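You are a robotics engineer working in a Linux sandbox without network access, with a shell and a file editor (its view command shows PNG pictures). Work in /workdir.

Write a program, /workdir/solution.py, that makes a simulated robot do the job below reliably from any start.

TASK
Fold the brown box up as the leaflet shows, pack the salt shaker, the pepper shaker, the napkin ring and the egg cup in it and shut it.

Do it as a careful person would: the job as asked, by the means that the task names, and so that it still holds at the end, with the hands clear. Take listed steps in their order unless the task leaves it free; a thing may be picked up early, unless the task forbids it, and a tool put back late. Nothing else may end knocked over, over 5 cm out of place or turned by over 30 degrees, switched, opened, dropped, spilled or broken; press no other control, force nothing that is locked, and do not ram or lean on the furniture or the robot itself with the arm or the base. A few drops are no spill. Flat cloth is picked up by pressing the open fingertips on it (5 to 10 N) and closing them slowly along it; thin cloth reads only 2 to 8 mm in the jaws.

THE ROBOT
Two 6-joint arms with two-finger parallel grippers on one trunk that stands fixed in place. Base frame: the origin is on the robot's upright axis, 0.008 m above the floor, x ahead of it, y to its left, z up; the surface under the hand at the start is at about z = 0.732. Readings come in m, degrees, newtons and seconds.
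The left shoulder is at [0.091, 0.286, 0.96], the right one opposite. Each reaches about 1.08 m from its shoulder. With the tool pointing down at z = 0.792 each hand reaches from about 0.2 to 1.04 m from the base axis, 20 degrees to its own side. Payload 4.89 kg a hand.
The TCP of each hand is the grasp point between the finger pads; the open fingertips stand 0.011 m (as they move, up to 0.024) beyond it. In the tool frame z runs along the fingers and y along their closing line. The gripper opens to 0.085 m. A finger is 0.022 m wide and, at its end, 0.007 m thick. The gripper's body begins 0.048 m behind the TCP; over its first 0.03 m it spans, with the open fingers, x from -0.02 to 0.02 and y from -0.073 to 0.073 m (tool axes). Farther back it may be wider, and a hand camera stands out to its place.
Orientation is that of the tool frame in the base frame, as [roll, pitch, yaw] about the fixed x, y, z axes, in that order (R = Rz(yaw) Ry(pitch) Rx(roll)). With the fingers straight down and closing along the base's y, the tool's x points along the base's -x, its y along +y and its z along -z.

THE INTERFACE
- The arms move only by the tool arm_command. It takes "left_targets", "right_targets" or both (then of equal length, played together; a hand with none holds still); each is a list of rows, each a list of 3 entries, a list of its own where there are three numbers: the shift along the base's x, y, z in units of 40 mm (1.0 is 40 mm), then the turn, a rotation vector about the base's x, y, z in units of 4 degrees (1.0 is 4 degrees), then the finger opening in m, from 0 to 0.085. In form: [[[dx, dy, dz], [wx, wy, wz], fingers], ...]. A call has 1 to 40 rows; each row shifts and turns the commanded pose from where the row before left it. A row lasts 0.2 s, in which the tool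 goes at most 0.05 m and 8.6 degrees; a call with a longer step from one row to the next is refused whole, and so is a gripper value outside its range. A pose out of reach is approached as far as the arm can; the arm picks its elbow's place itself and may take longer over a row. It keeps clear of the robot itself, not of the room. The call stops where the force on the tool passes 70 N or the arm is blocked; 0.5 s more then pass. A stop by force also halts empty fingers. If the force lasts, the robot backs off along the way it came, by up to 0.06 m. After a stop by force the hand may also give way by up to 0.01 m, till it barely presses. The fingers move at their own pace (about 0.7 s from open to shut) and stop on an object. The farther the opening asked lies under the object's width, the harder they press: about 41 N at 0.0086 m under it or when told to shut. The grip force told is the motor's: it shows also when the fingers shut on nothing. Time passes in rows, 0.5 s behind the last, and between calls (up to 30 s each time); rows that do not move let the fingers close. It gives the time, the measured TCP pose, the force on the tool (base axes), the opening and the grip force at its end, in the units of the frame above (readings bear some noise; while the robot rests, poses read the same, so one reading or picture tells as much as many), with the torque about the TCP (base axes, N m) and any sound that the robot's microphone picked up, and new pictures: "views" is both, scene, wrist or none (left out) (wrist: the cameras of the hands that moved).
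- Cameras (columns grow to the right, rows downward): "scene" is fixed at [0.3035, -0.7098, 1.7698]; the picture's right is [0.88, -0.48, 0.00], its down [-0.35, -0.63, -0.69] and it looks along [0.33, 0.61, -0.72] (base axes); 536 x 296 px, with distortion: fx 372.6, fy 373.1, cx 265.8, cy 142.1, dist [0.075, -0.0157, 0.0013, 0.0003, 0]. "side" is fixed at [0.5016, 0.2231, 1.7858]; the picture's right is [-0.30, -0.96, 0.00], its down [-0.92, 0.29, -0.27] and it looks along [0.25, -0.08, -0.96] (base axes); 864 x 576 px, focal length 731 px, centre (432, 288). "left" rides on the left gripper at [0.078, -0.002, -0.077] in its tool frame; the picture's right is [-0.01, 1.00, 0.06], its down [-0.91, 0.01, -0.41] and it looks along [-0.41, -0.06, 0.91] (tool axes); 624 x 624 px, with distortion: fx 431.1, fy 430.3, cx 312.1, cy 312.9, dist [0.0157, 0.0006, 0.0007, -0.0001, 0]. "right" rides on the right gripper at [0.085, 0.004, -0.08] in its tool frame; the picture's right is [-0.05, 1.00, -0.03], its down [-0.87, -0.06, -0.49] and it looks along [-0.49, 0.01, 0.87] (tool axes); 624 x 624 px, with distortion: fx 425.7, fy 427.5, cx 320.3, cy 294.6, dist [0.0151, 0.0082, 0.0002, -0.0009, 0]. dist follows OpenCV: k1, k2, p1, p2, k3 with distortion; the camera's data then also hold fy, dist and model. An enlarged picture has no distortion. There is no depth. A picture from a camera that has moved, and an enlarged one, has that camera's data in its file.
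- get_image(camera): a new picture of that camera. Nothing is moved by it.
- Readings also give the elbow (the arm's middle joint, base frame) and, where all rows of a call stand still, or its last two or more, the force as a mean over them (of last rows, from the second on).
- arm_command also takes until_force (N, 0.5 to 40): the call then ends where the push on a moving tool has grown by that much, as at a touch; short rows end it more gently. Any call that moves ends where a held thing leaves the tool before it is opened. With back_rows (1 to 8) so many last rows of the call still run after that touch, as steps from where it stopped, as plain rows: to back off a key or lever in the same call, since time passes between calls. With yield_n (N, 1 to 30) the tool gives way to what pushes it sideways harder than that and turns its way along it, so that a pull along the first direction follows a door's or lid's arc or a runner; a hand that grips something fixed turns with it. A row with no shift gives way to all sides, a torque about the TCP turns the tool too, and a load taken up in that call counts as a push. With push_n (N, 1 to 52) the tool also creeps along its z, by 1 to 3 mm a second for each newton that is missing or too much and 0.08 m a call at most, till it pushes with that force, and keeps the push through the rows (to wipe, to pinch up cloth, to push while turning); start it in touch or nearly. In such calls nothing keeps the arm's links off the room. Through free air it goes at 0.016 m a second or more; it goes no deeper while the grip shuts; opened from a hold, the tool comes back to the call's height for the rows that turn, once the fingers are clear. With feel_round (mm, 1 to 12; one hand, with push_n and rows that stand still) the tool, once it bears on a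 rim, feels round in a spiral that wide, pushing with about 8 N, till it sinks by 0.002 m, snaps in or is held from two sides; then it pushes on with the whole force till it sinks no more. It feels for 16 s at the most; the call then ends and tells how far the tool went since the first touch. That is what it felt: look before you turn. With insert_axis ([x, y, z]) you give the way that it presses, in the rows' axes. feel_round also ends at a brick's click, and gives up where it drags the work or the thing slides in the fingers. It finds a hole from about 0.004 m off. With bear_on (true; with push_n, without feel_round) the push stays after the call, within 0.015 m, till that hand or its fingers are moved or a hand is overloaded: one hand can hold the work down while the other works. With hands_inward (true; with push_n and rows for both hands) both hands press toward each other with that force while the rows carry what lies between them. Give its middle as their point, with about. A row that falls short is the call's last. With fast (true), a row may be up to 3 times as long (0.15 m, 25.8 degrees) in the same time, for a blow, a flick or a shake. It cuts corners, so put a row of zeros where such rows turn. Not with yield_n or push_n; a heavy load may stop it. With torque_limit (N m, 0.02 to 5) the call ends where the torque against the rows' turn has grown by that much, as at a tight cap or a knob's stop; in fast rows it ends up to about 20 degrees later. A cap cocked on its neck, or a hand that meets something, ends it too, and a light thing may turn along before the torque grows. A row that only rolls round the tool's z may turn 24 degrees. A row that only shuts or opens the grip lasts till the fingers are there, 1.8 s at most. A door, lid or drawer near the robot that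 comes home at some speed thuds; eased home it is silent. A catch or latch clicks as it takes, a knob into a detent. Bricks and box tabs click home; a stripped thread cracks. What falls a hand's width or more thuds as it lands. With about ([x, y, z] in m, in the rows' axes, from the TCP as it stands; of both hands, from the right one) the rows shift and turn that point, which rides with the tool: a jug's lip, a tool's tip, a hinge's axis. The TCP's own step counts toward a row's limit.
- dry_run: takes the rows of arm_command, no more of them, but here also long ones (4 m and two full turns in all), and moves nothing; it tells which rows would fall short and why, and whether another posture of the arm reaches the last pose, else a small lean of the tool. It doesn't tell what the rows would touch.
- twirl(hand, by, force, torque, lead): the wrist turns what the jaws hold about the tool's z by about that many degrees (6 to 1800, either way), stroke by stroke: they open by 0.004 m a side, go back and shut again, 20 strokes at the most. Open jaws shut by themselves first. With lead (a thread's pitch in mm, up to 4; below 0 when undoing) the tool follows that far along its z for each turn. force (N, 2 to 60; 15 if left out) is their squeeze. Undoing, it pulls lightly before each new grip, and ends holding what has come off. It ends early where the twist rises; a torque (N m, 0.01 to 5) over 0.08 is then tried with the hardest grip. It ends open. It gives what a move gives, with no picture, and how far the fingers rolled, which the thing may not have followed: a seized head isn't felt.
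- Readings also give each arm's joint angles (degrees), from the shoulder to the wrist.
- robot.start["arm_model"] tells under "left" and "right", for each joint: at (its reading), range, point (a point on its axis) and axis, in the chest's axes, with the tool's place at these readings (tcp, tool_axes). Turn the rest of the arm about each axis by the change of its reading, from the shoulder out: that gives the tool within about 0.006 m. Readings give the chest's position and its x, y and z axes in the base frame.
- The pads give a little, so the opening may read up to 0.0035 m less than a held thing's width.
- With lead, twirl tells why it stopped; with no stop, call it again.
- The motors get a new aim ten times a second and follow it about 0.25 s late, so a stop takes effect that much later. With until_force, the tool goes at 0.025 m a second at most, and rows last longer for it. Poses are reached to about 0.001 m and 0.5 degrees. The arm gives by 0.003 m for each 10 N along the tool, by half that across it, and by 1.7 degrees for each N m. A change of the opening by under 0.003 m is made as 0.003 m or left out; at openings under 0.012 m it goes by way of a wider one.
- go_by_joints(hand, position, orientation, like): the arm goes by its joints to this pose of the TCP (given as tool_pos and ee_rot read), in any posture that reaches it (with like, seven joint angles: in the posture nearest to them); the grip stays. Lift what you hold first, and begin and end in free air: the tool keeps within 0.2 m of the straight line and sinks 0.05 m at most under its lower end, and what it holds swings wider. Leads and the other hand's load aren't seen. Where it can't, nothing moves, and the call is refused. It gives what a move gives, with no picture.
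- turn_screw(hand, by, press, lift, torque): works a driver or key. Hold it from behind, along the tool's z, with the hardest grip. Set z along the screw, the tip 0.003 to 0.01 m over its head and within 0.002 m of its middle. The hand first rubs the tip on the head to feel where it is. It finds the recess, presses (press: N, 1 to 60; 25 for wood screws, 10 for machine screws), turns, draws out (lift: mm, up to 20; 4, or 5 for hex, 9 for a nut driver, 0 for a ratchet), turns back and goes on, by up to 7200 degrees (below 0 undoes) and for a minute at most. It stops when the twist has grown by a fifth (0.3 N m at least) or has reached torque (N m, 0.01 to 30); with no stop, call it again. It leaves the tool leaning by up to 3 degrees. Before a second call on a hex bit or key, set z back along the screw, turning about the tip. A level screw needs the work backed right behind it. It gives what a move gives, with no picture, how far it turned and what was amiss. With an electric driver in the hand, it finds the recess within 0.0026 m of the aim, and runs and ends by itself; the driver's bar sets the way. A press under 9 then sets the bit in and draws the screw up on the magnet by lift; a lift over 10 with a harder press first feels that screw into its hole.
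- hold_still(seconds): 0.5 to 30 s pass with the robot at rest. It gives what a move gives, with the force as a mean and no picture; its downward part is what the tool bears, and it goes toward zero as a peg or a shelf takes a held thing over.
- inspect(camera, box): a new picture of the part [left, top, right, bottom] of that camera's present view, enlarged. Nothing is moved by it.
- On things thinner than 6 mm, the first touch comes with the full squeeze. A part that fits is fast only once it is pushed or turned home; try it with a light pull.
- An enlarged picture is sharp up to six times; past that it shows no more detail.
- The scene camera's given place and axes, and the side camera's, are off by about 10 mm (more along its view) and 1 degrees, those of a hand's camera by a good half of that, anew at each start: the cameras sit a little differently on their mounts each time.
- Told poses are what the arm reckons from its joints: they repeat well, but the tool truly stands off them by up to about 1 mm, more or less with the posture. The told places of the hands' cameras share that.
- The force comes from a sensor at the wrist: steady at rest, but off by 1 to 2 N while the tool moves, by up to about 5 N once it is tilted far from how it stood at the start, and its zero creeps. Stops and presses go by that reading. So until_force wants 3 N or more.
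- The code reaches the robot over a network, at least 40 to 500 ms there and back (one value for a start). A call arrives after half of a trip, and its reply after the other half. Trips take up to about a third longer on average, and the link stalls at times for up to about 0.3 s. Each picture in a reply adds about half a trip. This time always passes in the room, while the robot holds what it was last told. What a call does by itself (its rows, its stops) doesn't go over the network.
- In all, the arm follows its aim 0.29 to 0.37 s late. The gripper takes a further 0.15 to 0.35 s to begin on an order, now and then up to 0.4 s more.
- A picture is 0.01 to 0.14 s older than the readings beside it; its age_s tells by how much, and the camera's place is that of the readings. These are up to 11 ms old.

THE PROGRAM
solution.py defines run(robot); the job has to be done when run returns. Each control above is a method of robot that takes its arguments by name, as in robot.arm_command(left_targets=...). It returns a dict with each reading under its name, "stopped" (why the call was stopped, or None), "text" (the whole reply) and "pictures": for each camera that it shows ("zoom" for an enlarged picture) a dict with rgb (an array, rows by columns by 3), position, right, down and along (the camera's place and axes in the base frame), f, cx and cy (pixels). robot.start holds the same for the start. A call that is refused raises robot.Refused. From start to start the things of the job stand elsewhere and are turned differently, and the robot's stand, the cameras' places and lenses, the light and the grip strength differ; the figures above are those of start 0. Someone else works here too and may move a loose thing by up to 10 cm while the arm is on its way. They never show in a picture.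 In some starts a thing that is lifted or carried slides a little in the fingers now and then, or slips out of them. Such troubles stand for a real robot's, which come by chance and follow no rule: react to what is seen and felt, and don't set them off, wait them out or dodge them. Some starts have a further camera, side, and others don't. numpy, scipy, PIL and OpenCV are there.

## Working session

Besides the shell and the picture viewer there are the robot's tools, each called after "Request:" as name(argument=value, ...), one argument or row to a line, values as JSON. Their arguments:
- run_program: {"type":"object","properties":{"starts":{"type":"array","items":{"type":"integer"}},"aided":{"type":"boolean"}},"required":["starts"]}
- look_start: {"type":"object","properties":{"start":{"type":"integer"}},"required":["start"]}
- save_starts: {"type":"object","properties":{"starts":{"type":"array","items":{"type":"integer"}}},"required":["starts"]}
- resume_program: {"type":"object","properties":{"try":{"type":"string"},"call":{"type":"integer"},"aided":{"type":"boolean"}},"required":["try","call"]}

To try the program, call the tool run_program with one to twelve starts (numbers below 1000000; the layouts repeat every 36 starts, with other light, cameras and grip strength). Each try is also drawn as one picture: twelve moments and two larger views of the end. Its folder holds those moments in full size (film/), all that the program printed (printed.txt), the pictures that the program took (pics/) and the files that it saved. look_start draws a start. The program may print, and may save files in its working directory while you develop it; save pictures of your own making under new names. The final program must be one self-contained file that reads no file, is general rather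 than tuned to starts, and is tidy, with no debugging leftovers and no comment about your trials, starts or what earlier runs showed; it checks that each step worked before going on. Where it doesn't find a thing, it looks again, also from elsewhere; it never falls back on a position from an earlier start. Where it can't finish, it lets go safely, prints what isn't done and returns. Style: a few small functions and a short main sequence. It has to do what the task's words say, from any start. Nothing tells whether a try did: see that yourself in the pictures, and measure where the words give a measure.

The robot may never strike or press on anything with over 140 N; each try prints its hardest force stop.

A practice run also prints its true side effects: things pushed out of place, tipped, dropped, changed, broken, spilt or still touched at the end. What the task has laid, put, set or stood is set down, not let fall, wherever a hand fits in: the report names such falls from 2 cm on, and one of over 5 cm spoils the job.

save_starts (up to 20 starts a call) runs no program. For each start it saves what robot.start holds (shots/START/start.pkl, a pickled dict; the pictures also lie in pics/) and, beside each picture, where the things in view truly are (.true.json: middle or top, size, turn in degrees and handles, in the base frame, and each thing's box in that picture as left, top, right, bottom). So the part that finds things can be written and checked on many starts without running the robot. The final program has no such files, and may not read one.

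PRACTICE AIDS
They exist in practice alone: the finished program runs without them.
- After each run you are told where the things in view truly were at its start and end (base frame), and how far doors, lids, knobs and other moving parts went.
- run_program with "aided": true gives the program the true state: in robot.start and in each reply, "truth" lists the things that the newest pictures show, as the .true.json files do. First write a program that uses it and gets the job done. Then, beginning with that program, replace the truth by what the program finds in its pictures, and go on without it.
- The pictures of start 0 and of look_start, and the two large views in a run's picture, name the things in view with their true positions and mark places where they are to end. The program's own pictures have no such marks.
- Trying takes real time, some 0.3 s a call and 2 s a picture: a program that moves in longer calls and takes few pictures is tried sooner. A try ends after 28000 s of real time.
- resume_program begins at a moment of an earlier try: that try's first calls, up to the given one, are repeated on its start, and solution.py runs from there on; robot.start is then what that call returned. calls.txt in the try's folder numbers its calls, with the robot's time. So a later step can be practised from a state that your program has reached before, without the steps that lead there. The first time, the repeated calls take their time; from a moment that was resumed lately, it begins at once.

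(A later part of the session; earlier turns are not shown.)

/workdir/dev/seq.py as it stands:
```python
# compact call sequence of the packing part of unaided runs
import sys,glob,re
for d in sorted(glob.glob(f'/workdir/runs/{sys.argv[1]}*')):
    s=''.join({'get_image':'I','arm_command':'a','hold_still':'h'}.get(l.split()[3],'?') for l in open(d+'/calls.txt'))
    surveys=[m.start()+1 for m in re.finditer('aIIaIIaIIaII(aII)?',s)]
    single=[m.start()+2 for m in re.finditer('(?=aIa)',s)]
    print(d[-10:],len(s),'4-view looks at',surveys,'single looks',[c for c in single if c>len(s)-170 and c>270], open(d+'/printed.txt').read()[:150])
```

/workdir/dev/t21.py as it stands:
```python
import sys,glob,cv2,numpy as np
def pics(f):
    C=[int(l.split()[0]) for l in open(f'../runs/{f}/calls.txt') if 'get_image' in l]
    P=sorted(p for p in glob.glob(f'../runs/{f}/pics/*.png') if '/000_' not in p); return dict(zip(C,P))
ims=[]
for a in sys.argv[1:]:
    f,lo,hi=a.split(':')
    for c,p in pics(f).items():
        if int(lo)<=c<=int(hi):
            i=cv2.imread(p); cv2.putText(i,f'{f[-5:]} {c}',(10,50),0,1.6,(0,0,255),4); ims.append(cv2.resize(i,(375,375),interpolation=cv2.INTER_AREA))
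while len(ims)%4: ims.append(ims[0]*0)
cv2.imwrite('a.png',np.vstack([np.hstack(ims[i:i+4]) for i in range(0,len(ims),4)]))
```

```bash
cd /workdir && python dev/seq.py 059 && cd dev && python - <<'E'
import glob,cv2,numpy as np,re
def pics(f):
    C=[int(l.split()[0]) for l in open(f'{f}/calls.txt') if 'get_image' in l]
    P=sorted(p for p in glob.glob(f'{f}/pics/*.png') if '/000_' not in p); return list(zip(C,P))
def tile(f,c,p):
    i=cv2.imread(p); cv2.putText(i,f'{f[-5:]} {c}',(10,60),0,2,(0,0,255),5); return cv2.resize(i,(190,190),interpolation=cv2.INTER_AREA)
ims=[]
for f in sorted(glob.glob('../runs/059_*')):
    P=pics(f); ims+=[tile(f,*P[-4]),tile(f,*P[-2])]
f='../runs/059_start60040'
ims+=[tile(f,c,p) for c,p in pics(f) if c>295 and 'left' in p][:32]
while len(ims)%8: ims.append(ims[0]*0)
cv2.imwrite('a.png',np.vstack([np.hstack(ims[i:i+8]) for i in range(0,len(ims),8)]))
E
```

```text
start60013 385 4-view looks at [3, 46] single looks [293, 295, 312, 314, 331, 333, 350, 352] 
start60016 378 4-view looks at [3, 36] single looks [286, 288, 305, 307, 324, 326, 343, 345] 
start60019 396 4-view looks at [3, 57] single looks [304, 306, 323, 325, 342, 344, 361, 363] 
start60022 379 4-view looks at [3, 36] single looks [287, 289, 306, 308, 325, 327, 344, 346] 
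start60025 396 4-view looks at [3, 56] single looks [304, 306, 323, 325, 342, 344, 361, 363] 
start60028 390 4-view looks at [3, 46] single looks [298, 300, 317, 319, 336, 338, 355, 357] 
start60031 388 4-view looks at [3, 46] single looks [296, 298, 315, 317, 334, 336, 353, 355] 
start60034 390 4-view looks at [3, 46] single looks [298, 300, 317, 319, 336, 338, 355, 357] 
start60037 397 4-view looks at [3, 57] single looks [305, 307, 324, 326, 343, 345, 362, 364] 
start60040 423 4-view looks at [3, 56, 332] single looks [307, 309, 326, 328, 350, 352, 369, 371, 388, 390] 
start60043 397 4-view looks at [3, 57] single looks [305, 307, 324, 326, 343, 345, 362, 364] 
start60046 400 4-view looks at [3, 46] single looks [296, 298, 315, 317, 334, 336, 346, 348, 365, 367] 
```

View /workdir/dev/a.png

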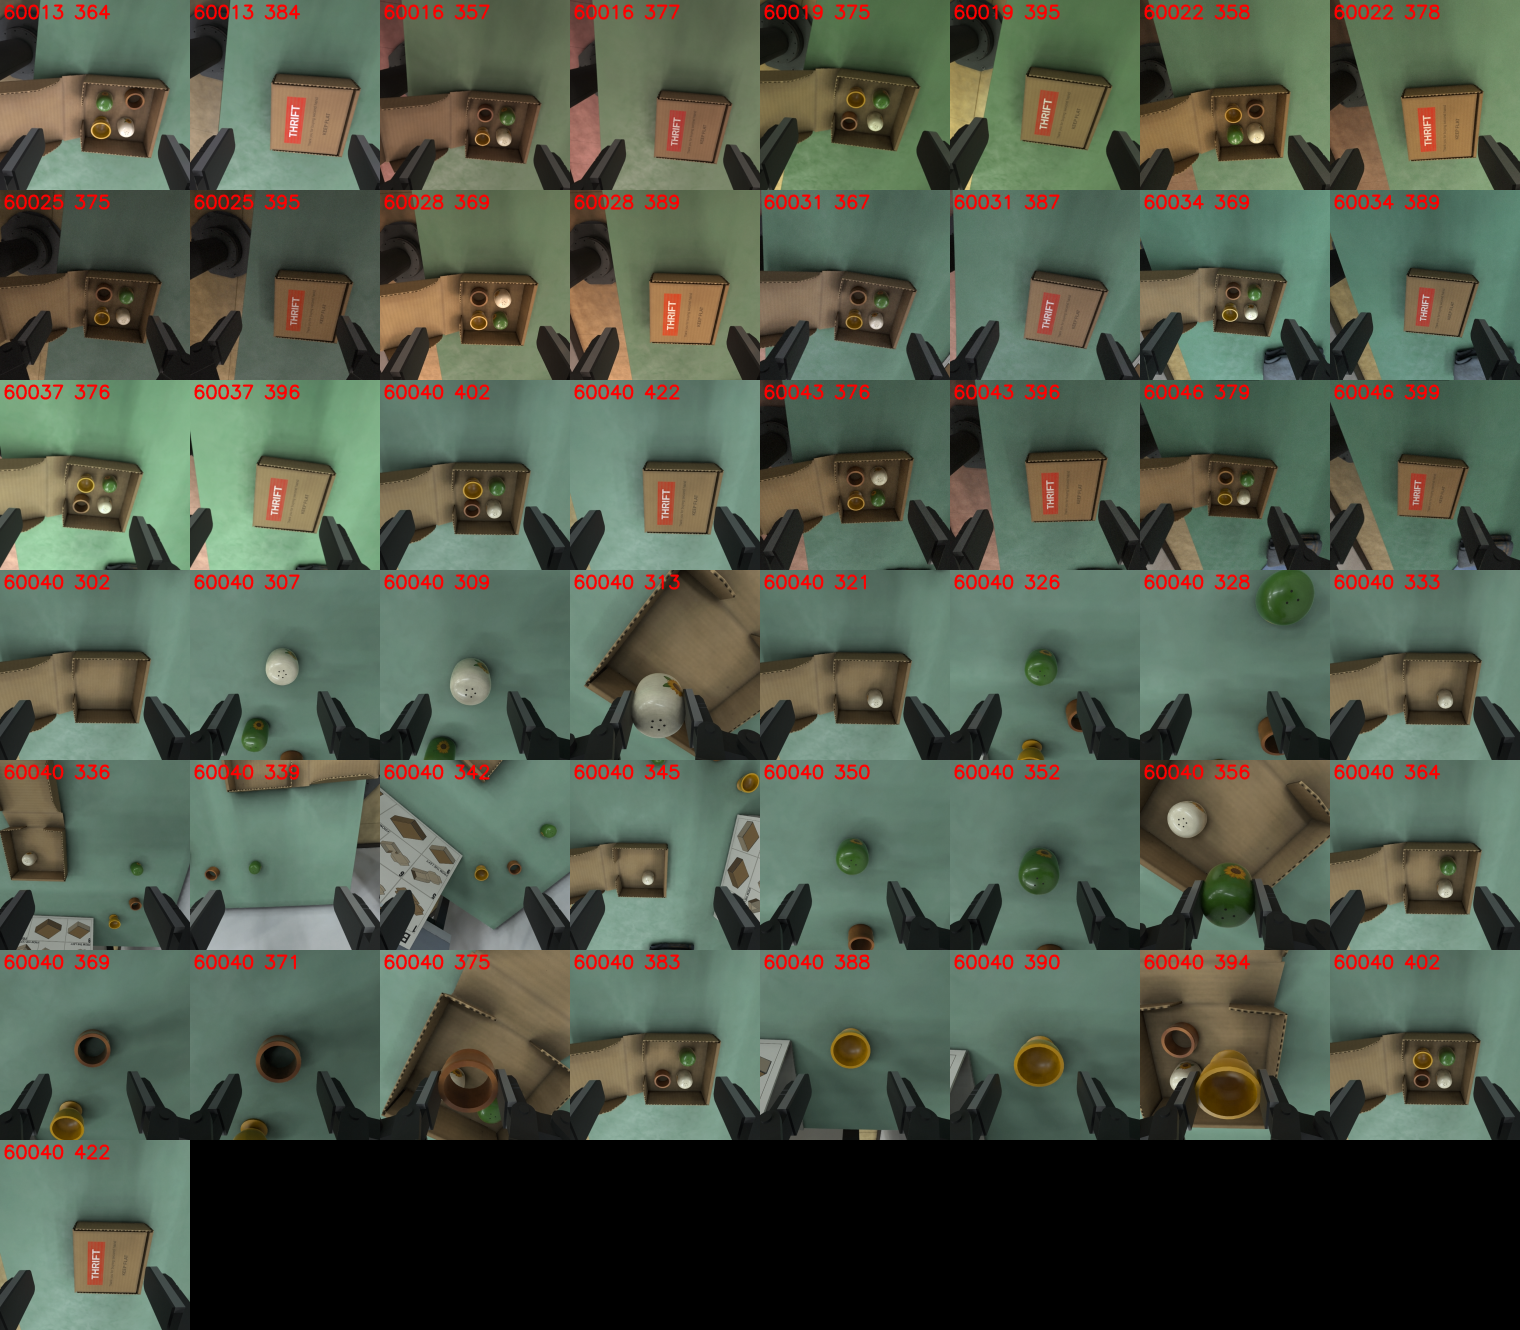

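```bash
cd /workdir/dev && python t21.py 059_start60046:334:336 057_start50034:409:410 && cd .. && cmp solution.py dev/solution_057.py && echo same && grep -nE "open\(|pickle|truth|#D|import " solution.py; cat runs/057_*/printed.txt runs/059_*/printed.txt | wc -c
```

```text
same
6:import re
7:from collections import Counter, namedtuple
8:from contextlib import suppress
10:import cv2
11:import numpy as np
12:from scipy import ndimage
13:from scipy.optimize import least_squares
14:from scipy.spatial.transform import Rotation
0
```

View /workdir/dev/a.png

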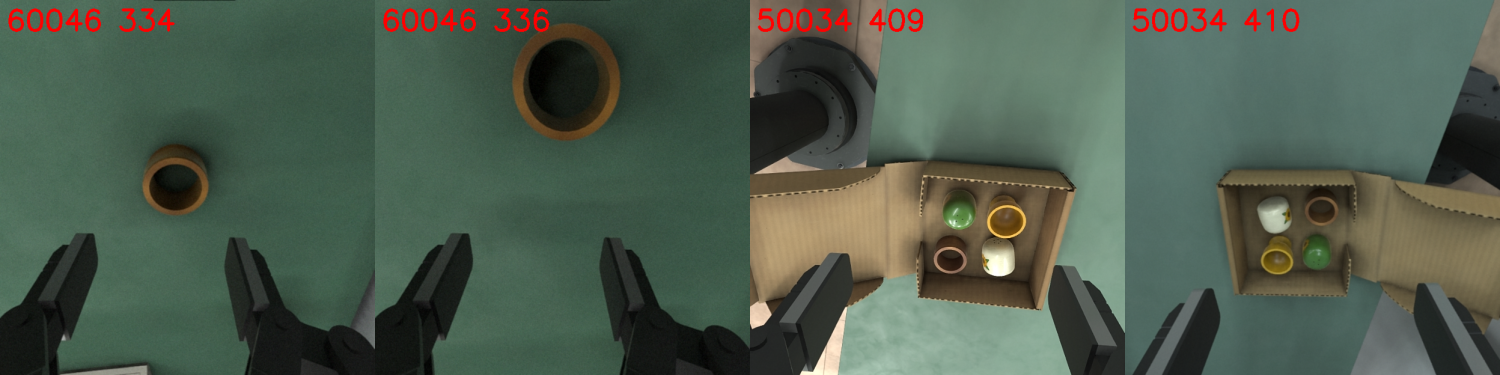

